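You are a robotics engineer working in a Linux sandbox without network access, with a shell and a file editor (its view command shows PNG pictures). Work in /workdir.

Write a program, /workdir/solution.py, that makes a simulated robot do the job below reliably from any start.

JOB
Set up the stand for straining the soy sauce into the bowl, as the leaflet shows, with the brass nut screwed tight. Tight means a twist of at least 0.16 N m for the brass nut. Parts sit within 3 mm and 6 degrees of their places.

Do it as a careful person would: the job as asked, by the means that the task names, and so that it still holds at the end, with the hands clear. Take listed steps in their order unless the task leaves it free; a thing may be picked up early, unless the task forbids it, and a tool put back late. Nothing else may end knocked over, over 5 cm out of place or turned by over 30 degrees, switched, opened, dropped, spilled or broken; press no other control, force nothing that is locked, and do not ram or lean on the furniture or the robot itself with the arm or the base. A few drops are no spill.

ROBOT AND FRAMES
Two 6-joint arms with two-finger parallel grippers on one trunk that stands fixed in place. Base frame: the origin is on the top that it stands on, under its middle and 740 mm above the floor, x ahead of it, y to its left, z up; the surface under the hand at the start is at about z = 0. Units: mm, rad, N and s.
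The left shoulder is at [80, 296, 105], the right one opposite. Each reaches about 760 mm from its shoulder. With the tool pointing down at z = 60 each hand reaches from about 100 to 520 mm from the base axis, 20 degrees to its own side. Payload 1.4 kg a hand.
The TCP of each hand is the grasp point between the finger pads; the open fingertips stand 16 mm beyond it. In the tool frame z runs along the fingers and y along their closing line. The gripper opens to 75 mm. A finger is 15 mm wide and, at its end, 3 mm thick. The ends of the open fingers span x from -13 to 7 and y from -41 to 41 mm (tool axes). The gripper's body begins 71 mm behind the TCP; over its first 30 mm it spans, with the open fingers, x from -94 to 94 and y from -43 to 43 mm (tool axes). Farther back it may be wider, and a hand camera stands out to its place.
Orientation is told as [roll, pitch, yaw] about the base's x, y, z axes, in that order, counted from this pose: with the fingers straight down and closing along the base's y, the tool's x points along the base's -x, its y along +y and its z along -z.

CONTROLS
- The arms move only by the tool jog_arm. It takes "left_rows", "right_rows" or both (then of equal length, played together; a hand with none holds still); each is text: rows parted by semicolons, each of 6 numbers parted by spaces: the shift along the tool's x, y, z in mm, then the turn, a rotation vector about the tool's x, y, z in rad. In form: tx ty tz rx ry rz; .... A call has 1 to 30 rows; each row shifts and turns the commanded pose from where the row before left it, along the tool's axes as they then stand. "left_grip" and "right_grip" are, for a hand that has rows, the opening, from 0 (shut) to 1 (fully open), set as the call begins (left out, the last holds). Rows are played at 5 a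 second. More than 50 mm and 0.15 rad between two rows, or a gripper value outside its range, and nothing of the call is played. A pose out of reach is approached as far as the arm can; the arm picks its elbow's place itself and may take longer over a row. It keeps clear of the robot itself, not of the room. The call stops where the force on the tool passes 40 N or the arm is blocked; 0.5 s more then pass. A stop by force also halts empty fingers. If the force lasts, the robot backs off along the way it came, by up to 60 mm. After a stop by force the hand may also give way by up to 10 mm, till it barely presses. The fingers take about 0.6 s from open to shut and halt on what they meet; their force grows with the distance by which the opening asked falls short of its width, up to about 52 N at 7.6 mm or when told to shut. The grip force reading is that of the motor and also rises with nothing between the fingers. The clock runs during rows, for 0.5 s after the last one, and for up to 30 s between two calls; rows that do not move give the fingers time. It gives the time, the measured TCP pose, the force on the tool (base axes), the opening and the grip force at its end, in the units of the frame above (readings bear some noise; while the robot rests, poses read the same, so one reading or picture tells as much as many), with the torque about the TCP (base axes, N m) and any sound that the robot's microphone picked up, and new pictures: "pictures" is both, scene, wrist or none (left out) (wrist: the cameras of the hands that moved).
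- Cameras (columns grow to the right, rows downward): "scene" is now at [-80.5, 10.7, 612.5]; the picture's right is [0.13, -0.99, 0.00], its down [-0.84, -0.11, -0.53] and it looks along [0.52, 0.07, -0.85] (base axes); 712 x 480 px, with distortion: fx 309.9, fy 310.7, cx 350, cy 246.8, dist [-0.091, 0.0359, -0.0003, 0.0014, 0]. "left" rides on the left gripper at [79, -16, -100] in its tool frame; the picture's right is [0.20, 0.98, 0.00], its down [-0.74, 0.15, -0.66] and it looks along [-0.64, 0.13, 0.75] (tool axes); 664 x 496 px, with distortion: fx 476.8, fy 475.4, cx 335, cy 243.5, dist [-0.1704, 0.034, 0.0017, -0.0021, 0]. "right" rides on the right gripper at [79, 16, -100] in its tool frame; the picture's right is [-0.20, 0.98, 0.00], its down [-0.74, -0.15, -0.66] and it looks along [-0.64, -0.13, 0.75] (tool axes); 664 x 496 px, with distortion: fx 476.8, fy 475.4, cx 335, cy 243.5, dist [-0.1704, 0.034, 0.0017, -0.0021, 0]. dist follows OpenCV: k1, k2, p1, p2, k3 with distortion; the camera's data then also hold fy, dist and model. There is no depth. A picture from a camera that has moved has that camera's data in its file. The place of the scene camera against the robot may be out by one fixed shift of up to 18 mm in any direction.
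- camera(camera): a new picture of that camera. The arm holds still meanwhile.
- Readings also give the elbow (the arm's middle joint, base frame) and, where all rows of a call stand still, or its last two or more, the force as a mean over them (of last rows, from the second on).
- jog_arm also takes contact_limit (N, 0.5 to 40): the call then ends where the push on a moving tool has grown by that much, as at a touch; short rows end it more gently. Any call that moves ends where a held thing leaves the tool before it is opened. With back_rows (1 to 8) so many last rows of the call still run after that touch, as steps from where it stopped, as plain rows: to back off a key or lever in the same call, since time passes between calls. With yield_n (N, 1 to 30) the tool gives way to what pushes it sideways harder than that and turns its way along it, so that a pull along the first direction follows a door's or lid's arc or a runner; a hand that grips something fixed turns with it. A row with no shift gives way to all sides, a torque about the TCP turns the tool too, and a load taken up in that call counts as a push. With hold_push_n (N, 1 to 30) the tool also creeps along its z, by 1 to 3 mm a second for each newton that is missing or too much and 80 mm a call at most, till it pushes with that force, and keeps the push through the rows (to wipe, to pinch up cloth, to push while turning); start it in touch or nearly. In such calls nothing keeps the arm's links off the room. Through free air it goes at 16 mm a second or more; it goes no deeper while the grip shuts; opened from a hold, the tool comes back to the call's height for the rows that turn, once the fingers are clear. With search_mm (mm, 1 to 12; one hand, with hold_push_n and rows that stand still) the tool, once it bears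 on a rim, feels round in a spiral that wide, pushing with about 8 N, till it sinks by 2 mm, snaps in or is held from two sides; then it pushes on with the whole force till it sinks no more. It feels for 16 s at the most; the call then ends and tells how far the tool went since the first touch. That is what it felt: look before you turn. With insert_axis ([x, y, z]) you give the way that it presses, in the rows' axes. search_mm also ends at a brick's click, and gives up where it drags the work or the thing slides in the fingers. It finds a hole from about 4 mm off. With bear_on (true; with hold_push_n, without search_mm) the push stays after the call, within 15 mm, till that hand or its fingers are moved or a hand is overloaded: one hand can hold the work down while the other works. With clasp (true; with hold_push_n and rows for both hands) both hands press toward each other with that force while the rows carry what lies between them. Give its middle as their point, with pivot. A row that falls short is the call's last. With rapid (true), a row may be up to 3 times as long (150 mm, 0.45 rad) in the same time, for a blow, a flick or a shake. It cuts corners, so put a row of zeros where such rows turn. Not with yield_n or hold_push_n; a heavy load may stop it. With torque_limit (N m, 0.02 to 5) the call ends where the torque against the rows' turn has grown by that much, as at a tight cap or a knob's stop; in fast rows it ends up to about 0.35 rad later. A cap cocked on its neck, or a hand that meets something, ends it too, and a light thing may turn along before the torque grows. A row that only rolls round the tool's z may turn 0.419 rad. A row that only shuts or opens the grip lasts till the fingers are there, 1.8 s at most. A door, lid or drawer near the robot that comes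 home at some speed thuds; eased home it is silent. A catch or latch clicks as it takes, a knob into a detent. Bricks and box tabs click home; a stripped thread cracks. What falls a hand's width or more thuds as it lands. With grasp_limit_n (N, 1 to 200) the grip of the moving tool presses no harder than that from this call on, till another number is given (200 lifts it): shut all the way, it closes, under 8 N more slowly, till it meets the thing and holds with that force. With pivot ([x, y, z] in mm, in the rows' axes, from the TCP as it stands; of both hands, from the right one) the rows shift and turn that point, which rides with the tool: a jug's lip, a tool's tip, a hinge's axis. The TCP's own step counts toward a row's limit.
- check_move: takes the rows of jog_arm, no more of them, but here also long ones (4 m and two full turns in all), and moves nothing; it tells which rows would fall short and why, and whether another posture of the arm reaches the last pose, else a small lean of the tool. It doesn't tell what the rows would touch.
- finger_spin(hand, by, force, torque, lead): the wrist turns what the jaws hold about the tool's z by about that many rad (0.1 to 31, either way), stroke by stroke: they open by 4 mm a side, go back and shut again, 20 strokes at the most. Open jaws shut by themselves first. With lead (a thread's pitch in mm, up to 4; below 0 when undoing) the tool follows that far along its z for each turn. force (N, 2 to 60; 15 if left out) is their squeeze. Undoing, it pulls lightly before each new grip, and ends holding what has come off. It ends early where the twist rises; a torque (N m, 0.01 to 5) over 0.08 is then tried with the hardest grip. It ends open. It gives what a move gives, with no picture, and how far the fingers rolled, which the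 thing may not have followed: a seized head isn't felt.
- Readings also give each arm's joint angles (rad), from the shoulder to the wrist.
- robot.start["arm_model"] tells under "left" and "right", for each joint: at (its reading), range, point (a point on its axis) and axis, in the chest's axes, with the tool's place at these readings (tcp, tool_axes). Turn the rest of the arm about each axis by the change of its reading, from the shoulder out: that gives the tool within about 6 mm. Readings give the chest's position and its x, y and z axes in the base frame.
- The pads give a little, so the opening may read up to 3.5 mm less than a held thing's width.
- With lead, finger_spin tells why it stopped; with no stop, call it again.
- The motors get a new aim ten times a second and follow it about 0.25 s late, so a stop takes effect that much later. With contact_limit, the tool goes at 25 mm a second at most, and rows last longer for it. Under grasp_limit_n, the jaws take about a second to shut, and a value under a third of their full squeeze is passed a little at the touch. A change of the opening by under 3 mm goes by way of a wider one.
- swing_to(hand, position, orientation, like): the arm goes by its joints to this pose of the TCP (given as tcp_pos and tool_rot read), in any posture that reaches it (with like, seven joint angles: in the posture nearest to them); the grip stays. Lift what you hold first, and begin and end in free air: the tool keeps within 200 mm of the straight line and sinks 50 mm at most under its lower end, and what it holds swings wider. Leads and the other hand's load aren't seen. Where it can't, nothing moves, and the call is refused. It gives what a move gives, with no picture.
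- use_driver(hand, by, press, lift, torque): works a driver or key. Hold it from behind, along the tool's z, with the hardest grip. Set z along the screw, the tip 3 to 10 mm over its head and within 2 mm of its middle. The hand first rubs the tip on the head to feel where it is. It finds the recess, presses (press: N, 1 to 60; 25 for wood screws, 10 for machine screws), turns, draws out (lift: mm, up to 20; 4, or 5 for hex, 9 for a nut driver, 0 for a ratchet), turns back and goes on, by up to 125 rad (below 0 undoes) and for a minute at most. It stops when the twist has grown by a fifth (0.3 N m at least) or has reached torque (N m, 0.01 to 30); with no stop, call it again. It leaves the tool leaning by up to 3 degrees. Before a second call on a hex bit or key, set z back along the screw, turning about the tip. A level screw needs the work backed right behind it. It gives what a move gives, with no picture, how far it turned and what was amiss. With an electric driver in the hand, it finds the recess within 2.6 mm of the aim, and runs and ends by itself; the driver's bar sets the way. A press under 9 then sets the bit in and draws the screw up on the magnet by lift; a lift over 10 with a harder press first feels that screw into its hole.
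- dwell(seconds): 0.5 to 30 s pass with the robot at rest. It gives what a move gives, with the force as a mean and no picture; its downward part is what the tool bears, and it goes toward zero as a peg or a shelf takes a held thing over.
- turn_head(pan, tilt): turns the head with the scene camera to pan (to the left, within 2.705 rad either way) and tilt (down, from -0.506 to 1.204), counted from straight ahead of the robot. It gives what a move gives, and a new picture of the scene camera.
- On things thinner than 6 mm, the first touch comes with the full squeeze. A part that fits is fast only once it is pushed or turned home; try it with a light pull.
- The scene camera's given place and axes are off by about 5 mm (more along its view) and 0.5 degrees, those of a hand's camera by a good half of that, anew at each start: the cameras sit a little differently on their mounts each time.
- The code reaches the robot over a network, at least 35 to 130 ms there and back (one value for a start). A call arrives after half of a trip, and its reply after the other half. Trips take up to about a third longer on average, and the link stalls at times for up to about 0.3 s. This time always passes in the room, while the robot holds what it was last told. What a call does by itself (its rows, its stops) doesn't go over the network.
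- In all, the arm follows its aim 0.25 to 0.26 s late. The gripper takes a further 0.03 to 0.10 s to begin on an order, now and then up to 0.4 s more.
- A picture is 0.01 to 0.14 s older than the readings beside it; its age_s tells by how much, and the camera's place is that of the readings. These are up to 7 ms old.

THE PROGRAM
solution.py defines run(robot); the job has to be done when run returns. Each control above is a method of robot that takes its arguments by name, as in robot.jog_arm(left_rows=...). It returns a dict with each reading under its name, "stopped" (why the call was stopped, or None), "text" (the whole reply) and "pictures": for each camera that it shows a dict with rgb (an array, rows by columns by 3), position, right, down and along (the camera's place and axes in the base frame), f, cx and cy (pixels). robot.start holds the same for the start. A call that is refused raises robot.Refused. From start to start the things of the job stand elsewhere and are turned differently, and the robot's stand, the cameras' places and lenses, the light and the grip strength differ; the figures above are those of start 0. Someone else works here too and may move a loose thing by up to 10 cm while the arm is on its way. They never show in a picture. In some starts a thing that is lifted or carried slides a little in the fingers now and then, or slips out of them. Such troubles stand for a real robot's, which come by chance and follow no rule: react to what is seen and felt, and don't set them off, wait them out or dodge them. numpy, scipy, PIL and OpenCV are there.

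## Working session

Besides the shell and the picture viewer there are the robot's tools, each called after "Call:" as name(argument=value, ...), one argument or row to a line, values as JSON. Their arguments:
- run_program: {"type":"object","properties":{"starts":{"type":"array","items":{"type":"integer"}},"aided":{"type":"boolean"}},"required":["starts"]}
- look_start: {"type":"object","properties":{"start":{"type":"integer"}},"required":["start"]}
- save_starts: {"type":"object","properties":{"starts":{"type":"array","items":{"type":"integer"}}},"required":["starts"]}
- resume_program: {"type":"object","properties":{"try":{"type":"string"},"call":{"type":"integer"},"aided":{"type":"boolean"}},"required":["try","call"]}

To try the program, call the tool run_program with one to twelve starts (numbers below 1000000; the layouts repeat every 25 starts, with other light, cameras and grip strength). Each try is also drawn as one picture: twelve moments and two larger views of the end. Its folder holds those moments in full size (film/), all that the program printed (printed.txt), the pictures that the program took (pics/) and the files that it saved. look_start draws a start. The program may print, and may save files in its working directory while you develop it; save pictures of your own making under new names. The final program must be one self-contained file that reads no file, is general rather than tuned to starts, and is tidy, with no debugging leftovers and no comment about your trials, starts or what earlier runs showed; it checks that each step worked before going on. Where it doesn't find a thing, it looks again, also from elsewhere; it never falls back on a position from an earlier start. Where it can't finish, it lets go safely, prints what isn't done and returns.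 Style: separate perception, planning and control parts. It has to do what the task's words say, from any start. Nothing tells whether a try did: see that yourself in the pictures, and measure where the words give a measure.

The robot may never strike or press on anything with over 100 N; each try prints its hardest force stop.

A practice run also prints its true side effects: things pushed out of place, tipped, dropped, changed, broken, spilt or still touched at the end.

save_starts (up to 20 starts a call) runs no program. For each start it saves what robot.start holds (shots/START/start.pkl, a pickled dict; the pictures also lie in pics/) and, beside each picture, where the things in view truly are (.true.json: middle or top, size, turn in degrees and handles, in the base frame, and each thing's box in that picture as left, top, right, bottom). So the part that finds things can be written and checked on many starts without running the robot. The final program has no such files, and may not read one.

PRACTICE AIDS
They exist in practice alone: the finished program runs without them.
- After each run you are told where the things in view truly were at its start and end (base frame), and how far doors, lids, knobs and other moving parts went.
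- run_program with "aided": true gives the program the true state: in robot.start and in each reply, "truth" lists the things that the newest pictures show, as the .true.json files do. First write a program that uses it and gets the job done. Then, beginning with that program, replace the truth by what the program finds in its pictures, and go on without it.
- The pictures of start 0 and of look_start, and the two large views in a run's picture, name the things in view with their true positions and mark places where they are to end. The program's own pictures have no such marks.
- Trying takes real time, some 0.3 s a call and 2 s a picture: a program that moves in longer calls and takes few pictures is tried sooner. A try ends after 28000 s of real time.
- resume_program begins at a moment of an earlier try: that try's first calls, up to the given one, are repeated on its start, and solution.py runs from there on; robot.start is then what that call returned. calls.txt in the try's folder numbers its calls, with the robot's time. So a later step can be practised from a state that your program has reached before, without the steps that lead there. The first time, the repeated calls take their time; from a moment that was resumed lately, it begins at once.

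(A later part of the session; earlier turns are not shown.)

```bash
cd /workdir; cat src/00_head.py src/10_geometry.py src/20_robot.py src/25_kit.py
```

```text
"""Set up the straining stand as its leaflet shows.

Units are mm, rad, N and s; poses are 4 x 4 matrices.  The file has these parts:

  models      geometry, the shapes of the kit and the robot's own build
  perception  finds things by fitting their outlines to pictures, and learns
              from the same fits where the arms and cameras truly are
  planning    grips, regrasps, viewpoints and collision-free paths
  control     moves the soft, rubbing joints to where a plan wants them
  the job     the leaflet's steps, each checked before the next begins
"""
import itertools
from contextlib import suppress
from dataclasses import dataclass
from functools import cached_property, lru_cache

import cv2
import numpy as np
from scipy.linalg import block_diag
from scipy.sparse.csgraph import dijkstra
from scipy.spatial import ConvexHull
from scipy.spatial.transform import Rotation
# =============================================================================
# Models: geometry
# =============================================================================

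X, Y, Z = 0, 1, 2
UP = np.array([0.0, 0.0, 1.0])
RANDOM = np.random.default_rng(0)


class Setback(Exception):
    """Something did not go as planned; the caller may look again and retry."""


def shift(x, y, z):
    """Poses that shift by the given amounts."""
    offset = np.stack(np.broadcast_arrays(x, y, z), -1)
    pose = np.tile(np.eye(4), offset.shape[:-1] + (1, 1))
    pose[..., :3, 3] = offset
    return pose


def turn(axis, angle):
    """Poses that turn about a coordinate axis."""
    i, j = (axis + 1) % 3, (axis + 2) % 3
    pose = np.tile(np.eye(4), np.shape(angle) + (1, 1))
    pose[..., i, i] = pose[..., j, j] = np.cos(angle)
    pose[..., j, i] = np.sin(angle)
    pose[..., i, j] = -np.sin(angle)
    return pose


def circle(count):
    """Evenly spaced turns about z."""
    return turn(Z, np.arange(count) * 2 * np.pi / count)


def products(*factors):
    """Every product of one pose from each factor, as a flat array."""
    result = np.eye(4)[None]
    for factor in factors:
        result = (result[:, None] @ np.reshape(factor, (1, -1, 4, 4))).reshape(-1, 4, 4)
    return result


def inverse(pose):
    result = pose.copy()
    result[..., :3, :3] = np.swapaxes(pose[..., :3, :3], -1, -2)
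    result[..., :3, 3:] = -result[..., :3, :3] @ pose[..., :3, 3:]
    return result


def apply(pose, points):
    """Points (n x 3) as carried by one pose or by each of many."""
    return points @ np.swapaxes(pose[..., :3, :3], -1, -2) + pose[..., None, :3, 3]


def from_step(step):
    """The pose for a step: a shift and a rotation vector."""
    step = np.asarray(step, float)
    pose = shift(step[..., 0], step[..., 1], step[..., 2])
    rotation = Rotation.from_rotvec(step[..., 3:].reshape(-1, 3))
    pose[..., :3, :3] = rotation.as_matrix().reshape(step.shape[:-1] + (3, 3))
    return pose


def to_step(pose):
    rotation = Rotation.from_matrix(pose[..., :3, :3].reshape(-1, 3, 3))
    return np.concatenate([pose[..., :3, 3], rotation.as_rotvec().reshape(pose.shape[:-2] + (3,))], -1)


def adjoint(pose):
    """Carries a small step from a pose's own axes to the axes it is given in."""
    result = np.zeros((6, 6))
    result[:3, :3] = result[3:, 3:] = pose[:3, :3]
    result[:3, 3:] = np.cross(pose[:3, 3], pose[:3, :3].T).T
    return result


def norm(vectors):
    return np.linalg.norm(vectors, axis=-1)


def unit(vectors):
    return vectors / np.maximum(norm(vectors), 1e-12)[..., None]


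def tilt_of(pose):
    """The angle between a pose's z and the vertical."""
    return np.arccos(np.clip(pose[..., 2, 2], -1, 1))


def spread(shift_sd, turn_sd):
    """The covariance of a step with these standard deviations."""
    return np.diag(np.r_[np.broadcast_to(shift_sd, 3), np.broadcast_to(turn_sd, 3)] ** 2.0)


def carried(pose, covariance):
    """The covariance of a step in a pose's own axes, as it reads in the axes that the pose is given in."""
    return adjoint(pose) @ covariance @ adjoint(pose).T


def segment_distance(points, start, end):
    """Distance of points from line segments (broadcast against each other)."""
    along = end - start
    share = ((points - start) * along).sum(-1) / np.maximum((along * along).sum(-1), 1e-9)
    return norm(points - start - np.clip(share, 0, 1)[..., None] * along)


class Piece:
    """A closed triangle mesh with a colour and, if it is an obstacle, a distance function."""

    def __init__(self, vertices, faces, colour=None, distance=None):
        self.vertices, self.faces, self.colour, self.distance = vertices, faces, colour, distance

    def moved(self, pose):
        back = inverse(pose)
        return Piece(apply(pose, self.vertices), self.faces, self.colour,
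                     lambda points: self.distance(apply(back, points)))


def skin(rings):
    """Vertices and faces that join a closed series of counter-clockwise rings."""
    vertices, index = np.unique(np.round(np.reshape(rings, (-1, 3)), 6) + 0.0, axis=0, return_inverse=True)
    a = index.reshape(np.shape(rings)[:2])
    b, c, d = np.roll(a, -1, 1), np.roll(a, (-1, -1), (0, 1)), np.roll(a, -1, 0)
    faces = np.stack([a, b, c, a, c, d], -1).reshape(-1, 3)
    return vertices, faces[(faces != np.roll(faces, 1, 1)).all(1)]


def lathe(profile, colour=None, sides=40):
    """A solid of revolution from a counter-clockwise (radius, height) loop; square with 4 sides."""
    profile = np.array(profile, float)
    angles = (np.arange(sides) + 0.5) * 2 * np.pi / sides
    corner = np.sqrt(2) if sides == 4 else 1.0
    rings = [np.c_[r * corner * np.cos(angles), r * corner * np.sin(angles), np.full(sides, z)] for r, z in profile]

    low, high, cell = np.array([0, profile[:, 1].min() - 40]), profile.max(0) + 40, 0.5
    grid = np.stack(np.meshgrid(*[np.arange(a, b, cell) for a, b in zip(low, high)], indexing="ij"), -1)
    edges = [(a, b) for a, b in zip(profile, np.roll(profile, -1, 0)) if a[0] or b[0]]
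    table = np.min([segment_distance(grid, a, b) for a, b in edges], 0)
    inside = np.zeros(table.shape, np.uint8)
    cv2.fillPoly(inside, [np.round((profile - low) / cell)[:, ::-1].astype(np.int32)], 1)
    table[inside > 0] *= -1

    def distance(points):
        radius = np.abs(points[:, :2]).max(1) if sides == 4 else np.hypot(points[:, 0], points[:, 1])
        place = (np.c_[radius, points[:, 2]] - low) / cell + 0.5
        within = np.clip(place, 0, np.array(table.shape) - 1)
        return table[tuple(within.astype(int).T)] + cell * norm(place - within)

    return Piece(*skin(rings), colour, distance)


def tube(outer, inner, bottom, top, colour=None, sides=40):
    return lathe([(inner, bottom), (outer, bottom), (outer, top), (inner, top)], colour, sides)


def box(low, high, colour=None):
    middle, half = np.add(low, high) / 2, np.subtract(high, low) / 2
    corners = np.array([(1, 1), (-1, 1), (-1, -1), (1, -1)])
    rings = [middle + half * np.c_[corners * size, np.full(4, z)] for size, z in [(0, -1), (1, -1), (1, 1), (0, 1)]]

    def distance(points):
        beyond = np.abs(points - middle) - half
        return norm(np.maximum(beyond, 0)) + np.minimum(beyond.max(1), 0)

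    return Piece(*skin(rings), colour, distance)


def wire(start, end, height, radius):
    """A level piece of round wire between two points of the x-y plane."""
    a, b = np.r_[start, height], np.r_[end, height]
    side = unit(np.cross(UP, b - a))
    angles = np.arange(12)[:, None] * np.pi / 6
    ring = radius * (np.cos(angles) * side + np.sin(angles) * UP)
    return Piece(*skin([a + 0 * ring, a + ring, b + ring, b + 0 * ring]), None,
                 lambda points: segment_distance(points, a, b) - radius)


class Solid:
    """A rigid shape made of pieces: its outline for the cameras, its bulk for the planner."""

    def __init__(self, *pieces):
        self.pieces = pieces
        starts = np.cumsum([0] + [len(piece.vertices) for piece in pieces])
        self.vertices = np.vstack([piece.vertices for piece in pieces])
        self.faces = np.vstack([piece.faces + start for piece, start in zip(pieces, starts)])
        self.colours = np.concatenate([[piece.colour or ""] * len(piece.faces) for piece in pieces])
        corners = self.vertices[self.faces]
        crossed = np.cross(corners[:, 1] - corners[:, 0], corners[:, 2] - corners[:, 0])
        self.normals, self.areas = unit(crossed), norm(crossed) / 2
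        ends = np.sort(np.stack([self.faces, np.roll(self.faces, -1, 1)], -1).reshape(-1, 2), 1)
        order = np.lexsort(ends.T)
        neighbours = (order // 3).reshape(-1, 2)
        flatness = (self.normals[neighbours[:, 0]] * self.normals[neighbours[:, 1]]).sum(1)
        bent = flatness < 0.99999
        self.edges, self.neighbours, self.creased = ends[order[::2]][bent], neighbours[bent], flatness[bent] < 0.8
        self.outward = self.normals[self.neighbours].sum(1) / np.maximum(1 + flatness[bent], 0.7)[:, None]
        self.low, self.high = self.vertices.min(0), self.vertices.max(0)
        self.corners = np.array(list(itertools.product(*zip(self.low, self.high))))
        self.middle = (self.low + self.high) / 2
        self.radius = norm(self.vertices - self.middle).max()

    def distance(self, points):
        """Signed distance of points, in the solid's own axes, from its surface."""
        return np.min([piece.distance(points) for piece in self.pieces], 0)

    def scatter(self, count):
        """Points spread evenly over the surface, and the faces they lie on."""
        faces = np.searchsorted(np.cumsum(self.areas), (np.arange(count) + 0.5) * self.areas.sum() / count)
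        weights = np.random.default_rng(0).dirichlet(np.ones(3), count)
        return (self.vertices[self.faces[faces]] * weights[..., None]).sum(1), faces

    @cached_property
    def patches(self):
        """Sample points of the coloured faces: places, normals, colours and the area each stands for."""
        points, faces = self.scatter(300)
        keep = self.colours[faces] != ""
        return points[keep], self.normals[faces[keep]], self.colours[faces[keep]], self.areas.sum() / 300

    @cached_property
    def cloud(self):
        """Some hundred surface points that stand for the solid when it is carried."""
        points = np.vstack([self.vertices, self.scatter(2000)[0]])
        chosen, nearest = [0], norm(points - points[0])
        while len(chosen) < 140:
            chosen.append(nearest.argmax())
            nearest = np.minimum(nearest, norm(points - points[chosen[-1]]))
        return points[chosen]

    def facing(self, eye):
        """Which faces look toward a point given in the solid's axes."""
        return ((eye - self.vertices[self.faces[:, 0]]) * self.normals).sum(1) > 0

    def hides(self, pose, points):
        """Which points lie behind the solid; pose and points are in a camera's axes."""
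        middle = apply(pose, self.middle[None])[0]
        hidden = segment_distance(middle, np.zeros(3), points) < self.radius
        if hidden.any():
            corners = apply(pose, self.vertices)[self.faces[self.facing(inverse(pose)[:3, 3])]]
            duals = np.cross(np.roll(corners, -1, 1), np.roll(corners, -2, 1))
            volumes = (duals[:, 0] * corners[:, 0]).sum(1)
            duals = (duals[abs(volumes) > 1e-3] / volumes[abs(volumes) > 1e-3, None, None]).astype(np.float32)
            rays = points[hidden].astype(np.float32)
            a, b, c = (rays @ duals[:, i].T for i in range(3))
            behind = a + b + c > 1 + 0.4 / norm(rays)[:, None]
            hidden[hidden] = ((a >= 0) & (b >= 0) & (c >= 0) & behind).any(1)
        return hidden

    def outline(self, pose, angle_step):
        """Points along the contours that a camera would see, with the ways along and outward; in the solid's axes."""
        facing = self.facing(inverse(pose)[:3, 3])[self.neighbours]
        shown = (facing[:, 0] != facing[:, 1]) | (self.creased & facing[:, 0])
        edges = self.edges[shown]
        ends = apply(pose, self.vertices)[edges]
        middles = ends.mean(1)
        lengths = norm(np.cross(ends[:, 1] - ends[:, 0], unit(middles))) / np.maximum(norm(middles), 60) / angle_step
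        total = np.cumsum(lengths)
        marks = np.arange(0.5, lengths.sum())
        index = np.searchsorted(total, marks)
        start, end = self.vertices[edges[index, 0]], self.vertices[edges[index, 1]]
        points = end - (end - start) * ((total[index] - marks) / lengths[index])[:, None]
        return points, unit(end - start), self.outward[shown][index]
# =============================================================================
# Models: the robot
# =============================================================================

SIDES = {"left": 1, "right": -1}
FULL_OPENING = 75.0
DOWN = turn(Y, np.pi)

UPPER_ARM, FOREARM, FOREARM_RISE, WRIST, SHOULDER = 264.0, 245.0, 60.0, 74.0, 20.0
JOINT_AXES = [Z, Y, Y, Y, Z, X]
JOINT_PLACES = [np.eye(4), shift(SHOULDER, 0, 0), shift(0, 0, UPPER_ARM) @ turn(Y, -np.pi / 2),
                shift(FOREARM, 0, FOREARM_RISE), shift(WRIST, 0, 0), np.eye(4)]
WRIST_TO_TOOL = turn(Y, np.pi / 2) @ shift(44, 0, 166.3)
JOINT_LOW = np.array([-2.58, -1.535, 0.035, -1.535, -1.535, -2.059])
JOINT_HIGH = np.array([2.58, 2.059, 3.054, 1.535, 1.535, 2.059])
LINK_MASSES = np.array([0.1, 1.47, 0.98, 0.47, 0.36, 0.6])
LINK_MIDDLES = np.array([(0, 0, 0), (0, 0, 132), (122, 0, 55), (55, 0, 50), (35, 0, 0), (85, 0, -5)], float)
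GRAVITY = 9.81
PARKED = np.array([0.0, -0.6, 1.45, 0.7, 0.0, 0.0])

ARM_FEET = {side: shift(60, 300 * sign, 105) for side, sign in SIDES.items()}
FOOT = Solid(box((-42, -104, 0), (42, 104, 22)), tube(45, 0, 22, 95))
CAMERA_MOUNTS = {"left": from_step([78.8, -16.4, -100.1, -0.5995, -0.4880, 1.3035]),
                 "right": from_step([78.8, 16.4, -100.1, -0.5150, -0.6324, 1.6897])}

# Cross-sections of a finger in tool axes: z, front x, back x, inner y, outer y (from the pad's plane).
FINGER = np.array([(15.8, 6.4, -2.8, 0.2, 2.4), (14.8, 6.8, -4.9, 0.1, 2.9), (0.0, 6.7, -18.5, 0.3, 5.5),
                   (-11.9, 6.9, -29.2, 1.0, 7.6), (-25.0, 7.0, -41.0, 1.75, 12.9), (-38.0, 7.2, -53.2, 2.6, 18.3),
                   (-53.8, 6.4, -92.2, 3.2, 25.3), (-62.0, 7.7, -94.0, 3.2, 25.0)])

# Spheres that enclose the arm's links: link, centre, radius.
ARM_SPHERES = ([(0, (0, 0, -80), 45), (0, (0, 0, -40), 45), (0, (20, 0, 0), 52)]
               + [(1, (0, 0, z), 42) for z in (60, 110, 160, 210)] + [(2, (0, 0, 0), 55), (2, (20, 0, 50), 52)]
               + [(2, (x, 0, 58), 38) for x in (70, 115, 160, 205)]
               + [(3, (0, 0, 0), 48), (3, (35, 0, 40), 45), (3, (74, 0, 48), 45), (4, (0, 0, 0), 42)])
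LINK_INDEX, LINK_CENTRES, LINK_RADII = (np.array(column) for column in zip(*ARM_SPHERES))
# Capsules for the robot's fixed parts: two ends and a radius.
MAST = [((0, 0, 0), (0, 0, 10), 52), ((0, 0, 0), (-60, 0, 560), 36), ((-60, 0, 590), (-60, 0, 640), 90)]


def link_poses(joints):
    """The poses of the six links in the axes of the arm's foot, for one posture or many."""
    poses = [np.eye(4)]
    for index, (axis, place) in enumerate(zip(JOINT_AXES, JOINT_PLACES)):
        poses.append(poses[-1] @ place @ turn(axis, joints[..., index]))
    return np.stack(poses[1:], -3)


def link_centres(links):
    """The centres of the spheres round an arm with these link poses."""
    return apply(links[..., LINK_INDEX, :, :], LINK_CENTRES[:, None])[..., 0, :]


def tool_pose(joints):
    return link_poses(joints)[..., 5, :, :] @ WRIST_TO_TOOL


def tool_slopes(joints):
    """The step of the tool, in its own axes, for each joint's turn."""
    return to_step(inverse(tool_pose(joints)) @ tool_pose(joints + 1e-5 * np.eye(6))).T / 1e-5


def read_tool(reply, side):
    pose = shift(*reply[side + "_tcp_pos"])
    pose[:3, :3] = Rotation.from_euler("xyz", reply[side + "_tool_rot"]).as_matrix()
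    return pose @ DOWN


def read_joints(reply, side):
    """An arm's six joint angles, each about its link's own axis, sharpened by the finer reading of the tool."""
    q, sign = reply[side + "_joint angles"], SIDES[side]
    joints = np.array([-sign * q[0], q[1], q[3], q[4], sign * (q[5] - np.pi / 2), -sign * q[6]])
    slopes = 0.0007 * tool_slopes(joints)
    error = to_step(inverse(ARM_FEET[side] @ tool_pose(joints)) @ read_tool(reply, side))
    return joints + 0.0007 * slopes.T @ np.linalg.solve(slopes @ slopes.T + spread(0.12, 0.0012), error)


def solve_joints(tool):
    """The elbow-up posture for tool poses in the axes of the arm's foot; NaN where out of reach."""
    wrist = tool @ inverse(WRIST_TO_TOOL)
    yaw = np.arctan2(wrist[..., 1, 3], wrist[..., 0, 3])
    local = turn(Z, -yaw) @ wrist
    pitch = np.arctan2(-local[..., 2, 0], local[..., 0, 0])
    out = local[..., 0, 3] - SHOULDER - WRIST * np.cos(pitch)
    up = local[..., 2, 3] + WRIST * np.sin(pitch)
    lower = np.hypot(FOREARM, FOREARM_RISE)
    cosine = (out ** 2 + up ** 2 - UPPER_ARM ** 2 - lower ** 2) / (2 * UPPER_ARM * lower)
    bend = np.arccos(np.where(abs(cosine) < 1, cosine, np.nan))
    shoulder = np.arctan2(out, up) - np.arctan2(lower * np.sin(bend), UPPER_ARM + lower * np.cos(bend))
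    elbow = bend + np.arctan2(FOREARM_RISE, FOREARM)
    return np.stack([yaw, shoulder, elbow, pitch - shoulder - elbow + np.pi / 2,
                     np.arcsin(np.clip(local[..., 1, 0], -1, 1)), np.arctan2(-local[..., 1, 2], local[..., 1, 1])], -1)


def joint_axes(links):
    return np.stack([links[..., index, :3, axis] for index, axis in enumerate(JOINT_AXES)], -2)


def joint_torques(joints, link, point, force):
    """The torques (N m) that a force at a point of a link puts on the joints."""
    links = link_poses(joints)
    levers = apply(links[..., link, :, :], np.reshape(point, (1, 3))) - links[..., :3, 3]
    return (np.cross(levers, force) * joint_axes(links)).sum(-1) * (np.arange(6) <= link) / 1000


def weight_torques(joints):
    """The torques that the arm's own weight puts on its joints."""
    return sum(joint_torques(joints, link, middle, -GRAVITY * mass * UP)
               for link, (middle, mass) in enumerate(zip(LINK_MIDDLES, LINK_MASSES)))


def tool_torques(joints, point, force):
    """The joint torques for a force (base axes) at a point given in tool axes."""
    return joint_torques(joints, 5, apply(WRIST_TO_TOOL, np.reshape(point, (1, 3))), force)


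def finger_solid(opening):
    """Both fingers as the hand's camera sees them."""
    rings = [[(back, outer, z), (front, outer, z), (front, inner, z), (back, inner, z)]
             for z, front, back, inner, outer in FINGER]
    caps = [np.tile(np.mean(rings[i], 0), (4, 1)) for i in (0, -1)]
    vertices, faces = skin(np.array([caps[0], *rings, caps[1]]) + (0, opening / 2, 0))
    return Solid(Piece(vertices, faces), Piece(vertices * (1, -1, 1), faces[:, ::-1]))


@lru_cache(maxsize=None)
def hand_spheres(side, opening):
    """Spheres (centres in tool axes, radii) that cover a hand, or either hand if side is None."""
    finger = []
    for z in (16, 12, 7, 1, -6, -14, -22, -30, -38, -46, -54, -62):
        front, back, inner, outer = (np.interp(-z, -FINGER[:, 0], FINGER[:, i]) for i in range(1, 5))
        back -= 8 * np.exp(-((z + 42) / 12) ** 2)
        layers = np.linspace(inner, outer, 2 if z > -30 else 3) + opening / 2
        across = np.linspace(back, front, 3 + int((front - back) / 14))
        finger += [(x, y, z, np.interp(-z, (0, 60), (0, 2.5))) for x in across for y in layers
                   if y in layers[[0, -1]] or x in across[[0, -1]]]
    rack = [(x, y, -75, 13) for x in np.linspace(-88, 0, 7) for y in np.linspace(-36, 36, 5)]
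    rack += [(x, y * (opening / 2 + 15), -70, 12) for x in np.linspace(-88, 0, 6) for y in (-1, 1)]
    body = [(-44, 0, -105, 38), (-44, 0, -135, 38), (-88, 10, -92, 22), (-88, -10, -92, 22)]
    for sign in [SIDES[side]] if side else SIDES.values():
        body += [(x, -x / 5 * sign, -104, 12) for x in (0, 20, 40, 60)] + [(81, -17 * sign, -101, 25)]
    spheres = np.vstack([finger, np.multiply(finger, (1, -1, 1, 1)), rack, body])
    return spheres[:, :3], spheres[:, 3]
# =============================================================================
# Models: the kit and the other things on the table
# =============================================================================

ROUND, SQUARE, PLAIN = circle(24), circle(4), circle(1)
SOCKET_X, RING_REACH, BASE_HEIGHT, BOARD_HEIGHT = 70.0, 105.0, 20.0, 8.0
POST_HOLDER = shift(85, -85, BOARD_HEIGHT)


@dataclass(eq=False)
class Kind:
    """What is known beforehand about one kind of thing."""
    solid: Solid
    symmetry: np.ndarray          # poses that leave it looking the same
    rests: tuple = (np.eye(4),)   # ways it can lie on a flat top, the usual one first
    width: float = 0.0            # between the jaws; 0 for things that are never picked up
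    pinches: np.ndarray = None    # where the jaws take it: poses with y along their closing line
    mass: float = 0.0
    balance: tuple = (0, 0, 0)    # its centre of mass
    stands: bool = True           # whether it can safely be set down the usual way
    lean: float = np.pi           # how far the fingers may lean from its axis

    @property
    def colour(self):
        """The colour by which it is sought."""
        return self.solid.colours[self.solid.colours != ""][-1]

    def centre(self, pose):
        return apply(pose, np.array([self.balance], float))[..., 0, :]

    @cached_property
    def resting_poses(self):
        """The ways it can lie with its centre over the origin, in steps of heading; the usual way first."""
        groups = []
        for rest in self.rests:
            x, y, _ = self.centre(rest)
            lying = shift(-x, -y, -apply(rest, self.solid.vertices)[:, 2].min()) @ rest
            repeats = np.sum(self.symmetry[:, 2, 2] > 0.99) if abs(rest[2, 2]) > 0.9999 else 1
            headings = circle(24)[:24 // repeats] if self.width else turn(Z, np.linspace(-0.3, 0.3, 9))
            groups.append(headings @ lying)
        return groups


def leaned(*degrees):
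    return [turn(Y, np.radians(angle)) for angle in degrees]


def across(heights, directions=PLAIN):
    """Pinches straight across a part's axis."""
    return products(shift(0, 0, heights), directions)


def cup_handle():
    half = np.array([(28, 1.5), (44, 1.5), (58, 9.3), (77, 9.3), (84.5, 1.5)])
    loop = np.vstack([half, half[::-1] * (1, -1)])
    return [wire(a, b, 42, 1.1) for a, b in zip(loop, loop[1:])]


BASE = Kind(Solid(
    box((-105, -75, 0), (105, 75, BASE_HEIGHT), "slate"),
    lathe([(8.3, 20), (16, 20), (16, 59), (10.1, 59), (8.3, 57.2)], sides=4).moved(shift(SOCKET_X, 0, 0)),
    tube(39.2, 35.6, 20, 23.1).moved(shift(SOCKET_X - RING_REACH, 0, 0))), PLAIN)
GREEN_BOARD = Kind(Solid(
    box((-130, -130, 0), (130, 130, BOARD_HEIGHT), "pale green"),
    tube(14, 8.3, 0, 26, sides=4).moved(POST_HOLDER)), PLAIN)
BLUE_BOARD = Kind(Solid(
    box((-130, -130, 0), (130, 130, BOARD_HEIGHT), "blue"),
    tube(12, 6.5, BOARD_HEIGHT, 32).moved(shift(75, 70, 0))), PLAIN)
LEAFLET = Kind(Solid(box((0, -210, 0), (3, 210, 297), "white").moved(shift(-97, 0, 6) @ turn(Y, 0.52))), PLAIN)
TUB = Kind(Solid(
    box((-120, -95, 0), (120, 95, 70)),
    lathe([(0, 70), (60, 70), (45, 115), (0, 130)], "teal", 12)), circle(2))

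BOWL = Kind(
    Solid(lathe([(0, 0), (32.9, 0), (39.3, 7), (42.8, 14), (45.6, 24), (48.2, 41.7), (44.9, 41.7), (42.8, 24),
                 (39.5, 14.5), (34.3, 8), (26, 5.2), (0, 5.2)], "white"),
          lathe([(46.3, 35.5), (47.4, 35.5), (47.85, 38.55), (46.7, 38.55)])),
    ROUND, leaned(0, 180), 4.0, products(shift(0, 45.2, (27, 31)), turn(X, -0.15), circle(2)),
    0.10, (0, 0, 16), lean=0.55)
POST = Kind(
    Solid(lathe([(0, 0), (8, 0), (8, 40), (11, 40), (11, 86), (7, 86), (7, 189), (4, 192), (0, 192)], "steel", 4),
          lathe([(0, 192), (3.8, 192), (3.8, 209), (3, 210), (0, 210)], sides=16)),
    SQUARE, leaned(0, 87.5), 14.0, across(range(105, 176, 14)), 0.12, (0, 0, 85), stands=False)
RING_ARM = Kind(
    Solid(tube(13, 7.3, 0, 44, "black", 4),
          tube(33.2, 25.3, 0, 5, "black").moved(shift(-RING_REACH, 0, 0)),
          box((-74, -8.9, 0), (-12, 8.9, 4.99), "black")),
    PLAIN, [np.eye(4), turn(Y, np.radians(163))] + [turn(Y, 0.19) @ turn(X, side * np.pi / 2) for side in (1, -1)],
    26.0, across((22, 28, 34), SQUARE), 0.07, (-38, 0, 13))
FUNNEL = Kind(
    Solid(lathe([(3, 0), (5.9, 0), (5.9, 27.3), (24.4, 51.4), (24.4, 59.2), (29, 59.2), (29, 77.4), (26.7, 77.4),
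                 (26.7, 62.3), (23.6, 62.3), (23.2, 52), (3, 28)], "steel")),
    ROUND, leaned(0, 69, 180), 58.0, across((68, 71)), 0.05, (0, 0, 55), stands=False)
DISC = Kind(
    Solid(tube(25.2, 21.4, 0, 3.2, "steel"),
          lathe([(0, 1), (21.4, 1), (21.4, 1.5), (3, 1.5), (3, 18), (0, 18)], "steel"),
          lathe([(0, 17.8), (6.8, 17.8), (6.8, 30.3), (0, 30.3)], "red", 20)),
    ROUND, leaned(0, 124), 13.6, across((21, 24)), 0.02, (0, 0, 7))
SPACER = Kind(
    Solid(tube(12, 7.4, 0, 20, "red", 4)),
    products(SQUARE, [np.eye(4), shift(0, 0, 20) @ turn(Y, np.pi)]), leaned(0, 90),
    24.0, across((7, 10, 13)), 0.01, (0, 0, 10))
NUT = Kind(
    Solid(lathe([(4.3, 0), (7.2, 0), (7.2, 4.9), (14.3, 4.9), (14.3, 17), (4.3, 17)], "yellow", 32)),
    ROUND, leaned(0, 35, 90, 180), 28.6, across((9, 11, 13)), 0.06, (0, 0, 10))
CUP = Kind(
    Solid(lathe([(0, 0), (24.3, 0), (24.3, 26.1), (29.1, 26.1), (29.1, 44.3), (26.8, 44.3), (26.8, 29),
                 (23.6, 29), (23.0, 2.5), (0, 2.5)], "steel"), *cup_handle()),
    PLAIN, leaned(0, 180) + [turn(X, side * 1.39) for side in (1, -1)], 58.2, across((35, 38), ROUND),
    0.05, (4, 0, 24))
BASKET = Kind(
    Solid(lathe([(0, 0), (24.9, 0), (24.9, 33.6), (22.4, 33.6), (22.4, 2.5), (0, 2.5)], "green")),
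    ROUND, leaned(0, 90, 180), 49.8, across((18, 25, 28)), 0.02, (0, 0, 14))

FURNITURE = {"base": BASE, "green board": GREEN_BOARD, "blue board": BLUE_BOARD, "leaflet": LEAFLET, "tub": TUB}
FLAT_SOLIDS = (GREEN_BOARD.solid, BLUE_BOARD.solid, BASE.solid)


@dataclass
class Step:
    """One step of the leaflet: a part goes straight down onto its seat."""
    part: str
    kind: Kind
    host: str            # the thing that carries it
    seat: np.ndarray     # its pose in the host's axes
    travel: float        # from first touch to the seat
    play: tuple          # how far it may sit off its seat: sideways, in tilt and in heading
    mouth: float = 0.0   # the height, in the part's axes, of the edge that touches first

    @property
    def bearing(self):
        """The pose of that edge on the seat, in the host's axes."""
        return self.seat @ shift(0, 0, self.mouth)


STEPS = [
    Step("bowl", BOWL, "base", shift(SOCKET_X - RING_REACH, 0, BASE_HEIGHT), 4, (2.2, 0.005, 0.1)),
    Step("post", POST, "base", shift(SOCKET_X, 0, BASE_HEIGHT), 39, (0.3, 0.012, 0.03)),
    Step("lower arm", RING_ARM, "post", shift(0, 0, 86), 124, (0.3, 0.012, 0.04)),
    Step("funnel", FUNNEL, "lower arm", shift(-RING_REACH, 0, 5 - 59.2), 59, (0.9, 0.01, 0.1), 51),
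    Step("gauze disc", DISC, "funnel", shift(0, 0, 62.3), 15, (1.5, 0.01, 0.1)),
    Step("spacer", SPACER, "post", shift(0, 0, 130), 80, (0.4, 0.01, 0.05)),
    Step("upper arm", RING_ARM, "post", shift(0, 0, 150), 60, (0.3, 0.012, 0.04)),
    Step("nut", NUT, "post", shift(0, 0, 194), 16, (0.4, 0.02, 0.1)),
    Step("cup", CUP, "upper arm", shift(-RING_REACH, 0, 5 - 26.1) @ turn(Z, -np.pi / 2), 26, (1.0, 0.01, 0.05)),
    Step("basket", BASKET, "cup", shift(0, 0, 29), 15, (1.9, 0.01, 0.1)),
]
```

```bash
cd /workdir; cat src/30_view.py src/32_fit.py src/34_belief.py
```

```text
# =============================================================================
# Perception: pictures
# =============================================================================

def ramp(values, zero, one):
    return np.clip((values - zero) / (one - zero), 0, 1)


class View:
    """One picture with its lens: projection, edges and colours."""

    def __init__(self, picture):
        self.picture, self.rgb = picture, picture["rgb"]
        self.size = np.array(self.rgb.shape[1::-1])
        self.focal = np.array([picture["f"], picture["fy"]])
        self.centre = np.array([picture["cx"], picture["cy"]])
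        self.distortion = np.array(picture["dist"], float)
        self.told_pose = shift(*picture["position"])
        self.told_pose[:3, :3] = Rotation.from_matrix(
            np.array([picture["right"], picture["down"], picture["along"]]).T).as_matrix()
        self.smooth = 16 * np.sqrt(cv2.GaussianBlur(self.rgb.astype(np.float32), (0, 0), 0.7) + 8)
        self.covered = np.zeros(self.rgb.shape[:2], bool)
        self.white = np.ones(3, np.float32)
        self.colour_maps = {}

    def project(self, points):
        flat = points[..., :2] / np.maximum(points[..., 2:], 1e-3)
        square = np.minimum((flat * flat).sum(-1, keepdims=True), 2.2)
        k1, k2, p1, p2, k3 = self.distortion
        bent = (flat * (1 + square * (k1 + square * (k2 + square * k3)))
                + 2 * flat[..., :1] * flat[..., 1:] * [p1, p2] + (square + 2 * flat * flat) * [p2, p1])
        return bent * self.focal + self.centre

    def rays(self, pixels):
        matrix = np.array([[self.focal[0], 0, self.centre[0]], [0, self.focal[1], self.centre[1]], [0, 0, 1]])
        flat = cv2.undistortPointsIter(np.array(pixels, float).reshape(-1, 1, 2), matrix, self.distortion,
                                       None, None, (cv2.TERM_CRITERIA_COUNT, 20, 0))[:, 0]
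        return np.c_[flat, np.ones(len(flat))]

    def lookup(self, image, pixels):
        index = np.clip(np.round(pixels), 0, self.size - 1).astype(int)
        return image[index[..., 1], index[..., 0]]

    def shows(self, points, border=4):
        """Which points (camera axes) fall on the uncovered picture."""
        pixels = self.project(points)
        return ((norm(points[:, :2]) < 1.48 * points[:, 2]) & (points[:, 2] > 20) & (pixels > border).all(1)
                & (pixels < self.size - 1 - border).all(1) & ~self.lookup(self.covered, pixels))

    def silhouette(self, solid, pose, grow=0):
        """The pixels that a solid covers, widened by some pixels."""
        mask = np.zeros(self.covered.shape, np.uint8)
        corners = apply(pose, solid.vertices)[solid.faces[solid.facing(inverse(pose)[:3, 3])]]
        corners = corners[(corners[..., 2] > 10).all(1)]
        rims = corners[:, :, None] + (np.roll(corners, -1, 1) - corners)[:, :, None] * np.arange(3)[:, None] / 3
        for polygon in np.clip(self.project(rims.reshape(-1, 9, 3)), -4000, 4000):
            cv2.fillPoly(mask, [np.round(polygon).astype(np.int32)], 1)
        return cv2.dilate(mask, cv2.getStructuringElement(cv2.MORPH_ELLIPSE, (2 * grow + 1,) * 2)) > 0

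    def contour(self, pose, points, directions):
        """Pixels and normals of contour points, and how a step of the pose moves each pixel."""
        seen = apply(pose, points)
        pixels = self.project(seen)
        gradients = (self.project(seen[:, None] + 0.01 * pose[:3, :3].T) - pixels[:, None]) / 0.01
        tangents = unit((gradients * directions[..., None]).sum(1))
        gradients = np.swapaxes(gradients, 1, 2)
        motion = np.concatenate([gradients, np.cross(points[:, None], gradients)], 2)
        return pixels, np.c_[tangents[:, 1], -tangents[:, 0]], motion

    def edges(self, pixels, normals, reach):
        """The four clearest edges across each normal: their offsets, and strengths from 0 to 1."""
        offsets = np.arange(-reach - 1, reach + 1.25, 0.5)
        centres = pixels[:, None] + offsets[:, None] * normals[:, None]
        tangents = np.c_[-normals[:, 1], normals[:, 0]]
        grid = centres[:, None] + np.array([-1.5, 0, 1.5])[:, None, None] * tangents[:, None, None]
        lines = cv2.remap(self.smooth, grid.reshape(-1, len(offsets), 2).astype(np.float32), None, cv2.INTER_CUBIC,
                          borderMode=cv2.BORDER_REPLICATE).reshape(len(pixels), 3, -1, 3)
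        mean = lines.mean(1)
        rise = norm(mean[:, 2:] - mean[:, :-2])
        before, here, after = rise[:, :-2], rise[:, 1:-1], rise[:, 2:]
        peak = (here >= before) & (here > after) & ~self.lookup(self.covered, centres[:, 2:-2])
        places = offsets[2:-2] + 0.25 * peak * (before - after) / np.minimum(before - 2 * here + after, -1e-6)
        clarity = peak * np.maximum(here - norm(lines[:, 2, 2:-2] - lines[:, 0, 2:-2]) * 2 / 3 - 0.8, 0)
        best = np.argsort(-clarity, 1)[:, :4]
        return np.take_along_axis(places, best, 1), np.take_along_axis(clarity / (clarity + 4), best, 1)

    @cached_property
    def edge_maps(self):
        """For eight directions, how well each pixel suits an edge with that normal."""
        dx, dy = (cv2.Sobel(self.smooth, cv2.CV_32F, i, 1 - i) / 8 for i in (1, 0))
        xx, xy, yy = (dx * dx).sum(2), (dx * dy).sum(2), (dy * dy).sum(2)
        clarity = np.maximum(np.sqrt(xx + yy) - 0.8, 0) * ~self.covered
        angle = np.arctan2(2 * xy, xx - yy) / 2
        maps = []
        for index in range(8):
            suited = (clarity / (clarity + 4) * np.cos(angle - index * np.pi / 8) ** 16).astype(np.float32)
            suited = cv2.GaussianBlur(cv2.dilate(suited, np.ones((3, 3))), (0, 0), 1.5)
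            maps.append(suited - cv2.GaussianBlur(suited, (0, 0), 10))
        return np.stack(maps, -1)

    def shrunk(self, factor):
        """The same view with fewer pixels."""
        size = tuple(np.round(self.size * factor).astype(int).tolist())
        scale = size / self.size
        (cx, cy), (f, fy) = (self.centre + 0.5) * scale - 0.5, self.focal * scale
        small = View(dict(self.picture, rgb=cv2.resize(self.rgb, size, interpolation=cv2.INTER_AREA),
                          f=f, fy=fy, cx=cx, cy=cy))
        small.covered = cv2.resize(self.covered.astype(np.uint8), size, interpolation=cv2.INTER_NEAREST) > 0
        small.white = self.white
        return small

    def daylight(self):
        """The camera's colour cast, taken from the bright things in this picture."""
        pixels = self.rgb[::4, ::4].reshape(-1, 3).astype(np.float32)
        pixels = pixels[pixels.max(1) < 250]
        bright = pixels[pixels.min(1) >= np.percentile(pixels.min(1), 70)]
        return np.median(bright / bright.mean(1, keepdims=True), 0)

    @cached_property
    def tints(self):
        """The channels divided by their mean, their range, and the brightness relative to the picture's."""
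        balanced = cv2.GaussianBlur(self.rgb.astype(np.float32), (0, 0), 0.6) / self.white
        level = balanced.mean(2)
        shares = np.moveaxis(balanced / (level + 6)[..., None], 2, 0)
        return *shares, np.ptp(shares, axis=0), level / np.percentile(level[~self.covered], 60)

    def colour(self, name):
        """How well each pixel suits a named colour, from 0 to 1."""
        if name not in self.colour_maps:
            self.colour_maps[name] = (COLOURS[name](*self.tints) * ~self.covered).astype(np.float32)
        return self.colour_maps[name]


COLOURS = {
    "red": lambda r, g, b, vivid, light: ramp(r - g, 0.5, 0.85) * ramp(g - b, 0.5, 0.35),
    "yellow": lambda r, g, b, vivid, light: ramp(g - b, 0.42, 0.62) * ramp(r - g, -0.1, 0.1),
    "green": lambda r, g, b, vivid, light: ramp(g - np.maximum(r, b), 0.3, 0.5),
    "pale green": lambda r, g, b, vivid, light: ramp(g - r, 0.14, 0.22) * ramp(g - b, 0.08, 0.16),
    "blue": lambda r, g, b, vivid, light: ramp(b - r, 0.22, 0.35) * ramp(b - g, 0.1, 0.18),
    "teal": lambda r, g, b, vivid, light: ramp(g - r, 0.3, 0.42) * ramp(abs(g - b), 0.16, 0.1),
    "wood": lambda r, g, b, vivid, light: ramp(r - g, 0.1, 0.17) * ramp(g - b, 0.1, 0.17) * ramp(light, 0.4, 0.55),
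    "white": lambda r, g, b, vivid, light: ramp(vivid, 0.22, 0.12) * ramp(light, 0.9, 1.15),
    "black": lambda r, g, b, vivid, light: ramp(vivid, 0.5, 0.3) * ramp(light, 0.45, 0.3),
    "slate": lambda r, g, b, vivid, light: ramp(vivid, 0.2, 0.1) * ramp(light, 0.9, 0.72),
    "steel": lambda r, g, b, vivid, light: ramp(vivid, 0.28, 0.16) * ramp(light, 0.15, 0.27) * ramp(light, 1.3, 1.0),
}
# =============================================================================
# Perception: fitting outlines to a picture
# =============================================================================

def visible_outline(view, solid, pose, others, spacing):
    """The contour points of a solid that neither it nor any other (solid, pose) hides."""
    outline = solid.outline(pose, spacing / view.focal[0])
    seen = apply(pose, outline[0])
    keep = view.shows(seen)
    for blocker, place in [(solid, pose), *others]:
        keep[keep] = ~blocker.hides(place, seen[keep])
    return [column[keep] for column in outline]


def direction_bins(normals):
    return np.round(np.arctan2(normals[:, 1], normals[:, 0]) * 8 / np.pi).astype(int) % 8


class Fit:
    """Moves some solids, within a joint Gaussian prior, till their outlines lie on a picture's edges.

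    Poses are in the camera's axes.  The result is `step` (six numbers a solid, in its own axes),
    the `information` that the picture holds on it, and each solid's `support`.
    """

    def __init__(self, view, solids, poses, prior, others=()):
        self.view, self.solids, self.start, self.prior, self.others = view, solids, poses, prior, list(others)
        self.step = np.zeros(len(prior))
        self.information = np.zeros_like(prior)
        self.support = np.zeros(len(solids))
        self.trace()

    @property
    def poses(self):
        return self.start @ from_step(self.step.reshape(-1, 6))

    @property
    def pull(self):
        """The slope of the picture's log likelihood at the starting poses."""
        return np.linalg.solve(self.prior, self.step) + self.information @ self.step

    def evidence(self, prior):
        """The log likelihood of the picture under another prior."""
        blend = np.eye(len(prior)) + self.information @ prior
        return 0.5 * (self.pull @ prior @ np.linalg.solve(blend, self.pull) - np.linalg.slogdet(blend)[1])

    def trace(self):
        """Pick the contour points that can be seen from the present poses."""
        placed = list(zip(self.solids, self.poses))
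        self.outlines = []
        for index, (solid, pose) in enumerate(placed):
            size = solid.radius * self.view.focal[0] / norm(apply(pose, solid.middle[None])[0])
            rest = placed[:index] + placed[index + 1:] + self.others
            self.outlines.append(visible_outline(self.view, solid, pose, rest, np.clip(size / 12, 2.5, 8)))
        self.counts = np.array([len(outline[0]) for outline in self.outlines])
        self.owners = np.repeat(np.arange(len(placed)), self.counts)

    def contours(self):
        parts = [self.view.contour(pose, *outline[:2]) for pose, outline in zip(self.poses, self.outlines)]
        pixels, normals, own_motion = (np.concatenate(column) for column in zip(*parts))
        motion = np.zeros((len(pixels), 2, len(self.solids), 6))
        motion[np.arange(len(pixels)), :, self.owners] = own_motion
        return pixels, normals, motion.reshape(len(pixels), 2, -1)

    def search(self):
        """Likely steps, found by random trials that close in on the best ones."""
        pixels, normals, motion = (array[::1 + len(self.owners) // 260] for array in self.contours())
        values, vectors = np.linalg.eigh(self.prior)
        root = vectors * np.sqrt(np.maximum(values, 0))
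        _, sizes, modes = np.linalg.svd((motion @ root).reshape(-1, len(root)), full_matrices=False)
        sizes = sizes[:10] / np.sqrt(len(pixels))
        basis = root @ modes[:10].T
        if sizes[0] < 1.5:
            return [self.step]
        moves = np.moveaxis(motion @ basis, (0, 1, 2), (2, 0, 1)).astype(np.float32)
        maps, bins, (width, height) = self.view.edge_maps.ravel(), direction_bins(normals), self.view.size

        def scores(trials):
            trials = trials.astype(np.float32)
            columns = np.clip(trials @ moves[0] + np.float32(pixels[:, 0] + 0.5), 0, width - 1).astype(np.int32)
            rows = np.clip(trials @ moves[1] + np.float32(pixels[:, 1] + 0.5), 0, height - 1).astype(np.int32)
            return maps[(rows * width + columns) * 8 + bins].sum(1) - 0.25 * (trials ** 2).sum(1)

        random = np.random.default_rng(0)
        batches = int(np.clip(np.prod(1 + sizes[:3]) / 100, 1, 10))
        trials = random.normal(size=(batches, 2000, len(sizes))) * 1.2
        marks = np.concatenate([scores(batch) for batch in trials])
        leaders = np.vstack([np.zeros(len(sizes)), trials.reshape(-1, len(sizes))[np.argsort(-marks)[:23]]])
        for reach in (4, 3, 2.5, 2, 1.5, 1):
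            jitter = random.normal(size=(len(leaders), 100, len(sizes))) * np.minimum(reach / sizes / 2, 0.8)
            jitter[:, 0] = 0
            trials = leaders[:, None] + jitter
            marks = scores(trials.reshape(-1, len(sizes))).reshape(len(leaders), -1)
            leaders = trials[np.arange(len(leaders)), marks.argmax(1)]
        chosen = []
        for leader in leaders[np.argsort(-marks.max(1))[:8]]:
            if len(chosen) < 3 and all(norm((leader - other) * sizes) > 3 for other in chosen):
                chosen.append(leader)
        return [basis @ leader for leader in chosen]

    def settle(self, widths):
        """Soft matching of contour points to nearby edges, with a shrinking capture width (pixels).

        Each solid may seem a little fatter or thinner than it is, so that thin things tell little of their distance.
        """
        if len(self.owners) < 8:
            return -np.inf
        size, stiffness = len(self.step), np.linalg.inv(self.prior)
        outward = np.vstack([outline[2] for outline in self.outlines])
        ranges = np.array([norm(apply(pose, solid.middle[None])[0]) for solid, pose in zip(self.solids, self.start)])
        firmness = np.diag(np.hypot(0.08, 0.2 * ranges / self.view.focal[0]) ** -2)
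        for width in widths:
            pixels, normals, motion = self.contours()
            slopes = (motion * normals[..., None]).sum(1)
            swelling = (slopes.reshape(len(slopes), -1, 6)[..., :3] * outward[:, None]).sum(2)
            slopes = np.c_[slopes, swelling]
            offsets, strengths = self.view.edges(pixels, normals, int(2.5 * width + 2))
            change = np.zeros(slopes.shape[1])
            for _ in range(3):
                likeness = strengths * np.exp(-0.5 * ((offsets - (slopes @ change)[:, None]) / width) ** 2)
                shares = likeness / (likeness.sum(1, keepdims=True) + 0.15)
                normal = slopes.T @ (slopes * shares.sum(1)[:, None]) / (1.5 * width) ** 2
                pull = slopes.T @ (shares * offsets).sum(1) / (1.5 * width) ** 2
                pull[:size] -= stiffness @ self.step
                change = np.linalg.solve(normal + block_diag(stiffness, firmness), pull)
            self.step = self.step + change[:size]
        shared = normal[:size, size:]
        self.information = normal[:size, :size] - shared @ np.linalg.solve(normal[size:, size:] + firmness, shared.T)
        hits = np.minimum(2 * likeness.max(1), 1)
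        self.support = np.bincount(self.owners, hits, len(self.solids)) / np.maximum(self.counts, 1)
        return hits.sum() - 0.5 * self.step @ stiffness @ self.step

    def solve(self, tries=3):
        if len(self.owners) < 8:
            return self
        starts = self.search()[:tries]
        if len(starts) > 1:
            results = []
            for self.step in starts:
                results.append((self.settle((2.0, 1.3, 0.9)), self.step))
            starts = [max(results, key=lambda result: result[0])[1]]
        self.step = starts[0]
        self.trace()
        self.settle((2.0, 1.4, 1.0))
        self.trace()
        self.settle((0.8, 0.6))
        return self
# =============================================================================
# Perception: what is believed about the arms, the cameras and the things
# =============================================================================

class Filter:
    """An extended Kalman filter whose state grows by blocks of six numbers."""

    def __init__(self):
        self.mean, self.covariance = np.zeros(0), np.zeros((0, 0))

    def add(self, covariance, mean=0.0):
        block = slice(len(self.mean), len(self.mean) + 6)
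        self.mean, self.covariance = np.pad(self.mean, (0, 6)), np.pad(self.covariance, (0, 6))
        self.fade(block, 0.0, covariance)
        self.mean[block] = mean
        return block

    def fade(self, block, kept, covariance):
        """Keep a share of what is known about a block, and fill up with fresh uncertainty."""
        self.mean[block] *= kept
        self.covariance[block] *= kept
        self.covariance[:, block] *= kept
        self.covariance[block, block] += (1 - kept ** 2) * covariance

    def linearise(self, poses_of):
        """Some poses at the present mean, and the slopes of their steps over the state."""
        size = len(self.mean)
        poses = poses_of(self.mean + 1e-5 * np.eye(size + 1, size, -1))
        return poses[0], to_step(inverse(poses[0]) @ poses[1:]).reshape(size, -1).T / 1e-5

    def absorb(self, poses_of, noise, fit):
        """Take in a fit that began from this filter's prediction."""
        before = self.mean
        for _ in range(3):
            poses, slopes = self.linearise(poses_of)
            prior = slopes @ self.covariance @ slopes.T + noise
            predicted = to_step(inverse(fit.start) @ poses).ravel() + slopes @ (before - self.mean)
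            blend = np.linalg.inv(np.eye(len(prior)) + fit.information @ prior)
            self.mean = before + self.covariance @ slopes.T @ blend @ (fit.pull - fit.information @ predicted)
        gain = self.covariance @ slopes.T
        self.covariance = self.covariance - gain @ blend @ fit.information @ gain.T
        self.covariance = (self.covariance + self.covariance.T) / 2


class Arm:
    """Where an arm and its camera truly are, given what its motors read."""
    STRAY = spread(0.6, 0.002)

    def __init__(self, belief, side):
        self.belief, self.side = belief, side
        self.foot = belief.add(spread(7, 0.012))
        self.offsets = belief.add(spread(0.015, 0.04))
        self.backlash = belief.add(spread(0.001, 0.001), (0.0047, 0.0009, 0.0005, 0.0008, 0.003, 0.003))
        self.flex = belief.add(spread(0.001, 0.003), (0, 0.0007, 0.001, 0.0075, 0.006, 0.003))
        self.mount = belief.add(spread((1.5, 1.5, 3), 0.004))
        self.stray = belief.add(self.STRAY)
        self.readings, self.lag, self.opening = np.zeros(6), np.zeros(6), FULL_OPENING
        self.load = None   # the body that it holds
        self.looks = 0     # pictures that have told where it truly is

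    def note(self, readings, lag, opening):
        """Take in new readings; lag tells from -1 to 1 on which side of its command each joint rests."""
        change = abs(readings - self.readings).max() / 0.3 + abs(lag - self.lag).mean() / 4
        self.belief.fade(self.stray, np.exp(-change), self.STRAY)
        self.readings, self.lag, self.opening = readings, lag, opening

    @property
    def play(self):
        return self.belief.mean[self.backlash]

    @property
    def posture(self):
        """The readings as they would be without play in the gears; plans are made in these terms."""
        return self.readings + self.play * self.lag

    def load_torques(self, joints):
        if self.load is None:
            return np.zeros_like(joints)
        balance = self.load.kind.centre(self.load.anchor)
        return tool_torques(joints, balance, -GRAVITY * self.load.kind.mass * UP)

    def bends(self, posture, state=None):
        """The true joint angles less the posture."""
        state = self.belief.mean if state is None else state
        return state[..., self.offsets] + state[..., self.flex] * (weight_torques(posture) + self.load_torques(posture))

    def base(self, state=None):
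        state = self.belief.mean if state is None else state
        return ARM_FEET[self.side] @ from_step(state[..., self.foot])

    def pose(self, state=None):
        """The true pose of the tool."""
        state = self.belief.mean if state is None else state
        joints = self.readings + state[..., self.backlash] * self.lag + self.bends(self.readings, state)
        return self.base(state) @ tool_pose(joints) @ from_step(state[..., self.stray])

    def lens(self, state=None):
        """The camera's pose in tool axes."""
        state = self.belief.mean if state is None else state
        return CAMERA_MOUNTS[self.side] @ from_step(state[..., self.mount])

    def camera(self, state=None):
        return self.pose(state) @ self.lens(state)

    def posture_for(self, tools):
        """The postures in which the tool would truly have these poses."""
        joints = solve_joints(inverse(self.base()) @ tools @ from_step(-self.belief.mean[self.stray]))
        return joints - self.bends(joints)

    def spheres(self, tool):
        """Centres and radii of spheres round the whole arm with its tool at a pose."""
        links = self.base() @ link_poses(solve_joints(inverse(self.base()) @ tool))
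        centres, radii = hand_spheres(self.side, round(self.opening))
        return np.vstack([link_centres(links), apply(tool, centres)]), np.r_[LINK_RADII, radii]


class Head:
    """Where the scene camera truly is, given where it is told to be."""
    STRAY = spread(0.3, 0.002)

    def __init__(self, belief):
        self.belief, self.told, self.looks = belief, np.eye(4), 0
        self.foot = belief.add(spread(8, 0.002))
        self.mount = belief.add(spread((3, 3, 5), 0.008))
        self.stray = belief.add(self.STRAY)

    def note(self, told):
        self.belief.fade(self.stray, np.exp(-norm(to_step(inverse(self.told) @ told)[3:]) / 0.1), self.STRAY)
        self.told = told

    def camera(self, state=None):
        state = self.belief.mean if state is None else state
        return from_step(state[..., self.foot]) @ self.told @ from_step(state[..., self.mount] + state[..., self.stray])


class Body:
    """A thing on the table, in a hand, or seated on another thing."""

    def __init__(self, belief, kind):
        self.belief, self.kind, self.solid = belief, kind, kind.solid
        self.block = belief.add(np.eye(6))
        self.carrier, self.anchor = None, np.eye(4)
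        self.slip = None   # the covariance of a sudden move on its carrier
        self.trusted = False

    def put(self, carrier, pose, covariance, slip=None):
        """Forget what was known: the thing is near this pose in its carrier's axes (None: the table's)."""
        self.carrier, self.anchor, self.slip = carrier, pose, slip
        self.belief.fade(self.block, 0.0, covariance)

    def loosen(self, share=1.0):
        """Allow for a share of a slip."""
        self.belief.covariance[self.block, self.block] += share ** 2 * self.slip

    def relative(self, state=None):
        state = self.belief.mean if state is None else state
        return self.anchor @ from_step(state[..., self.block])

    def pose(self, state=None):
        return self.relative(state) if self.carrier is None else self.carrier.pose(state) @ self.relative(state)
```

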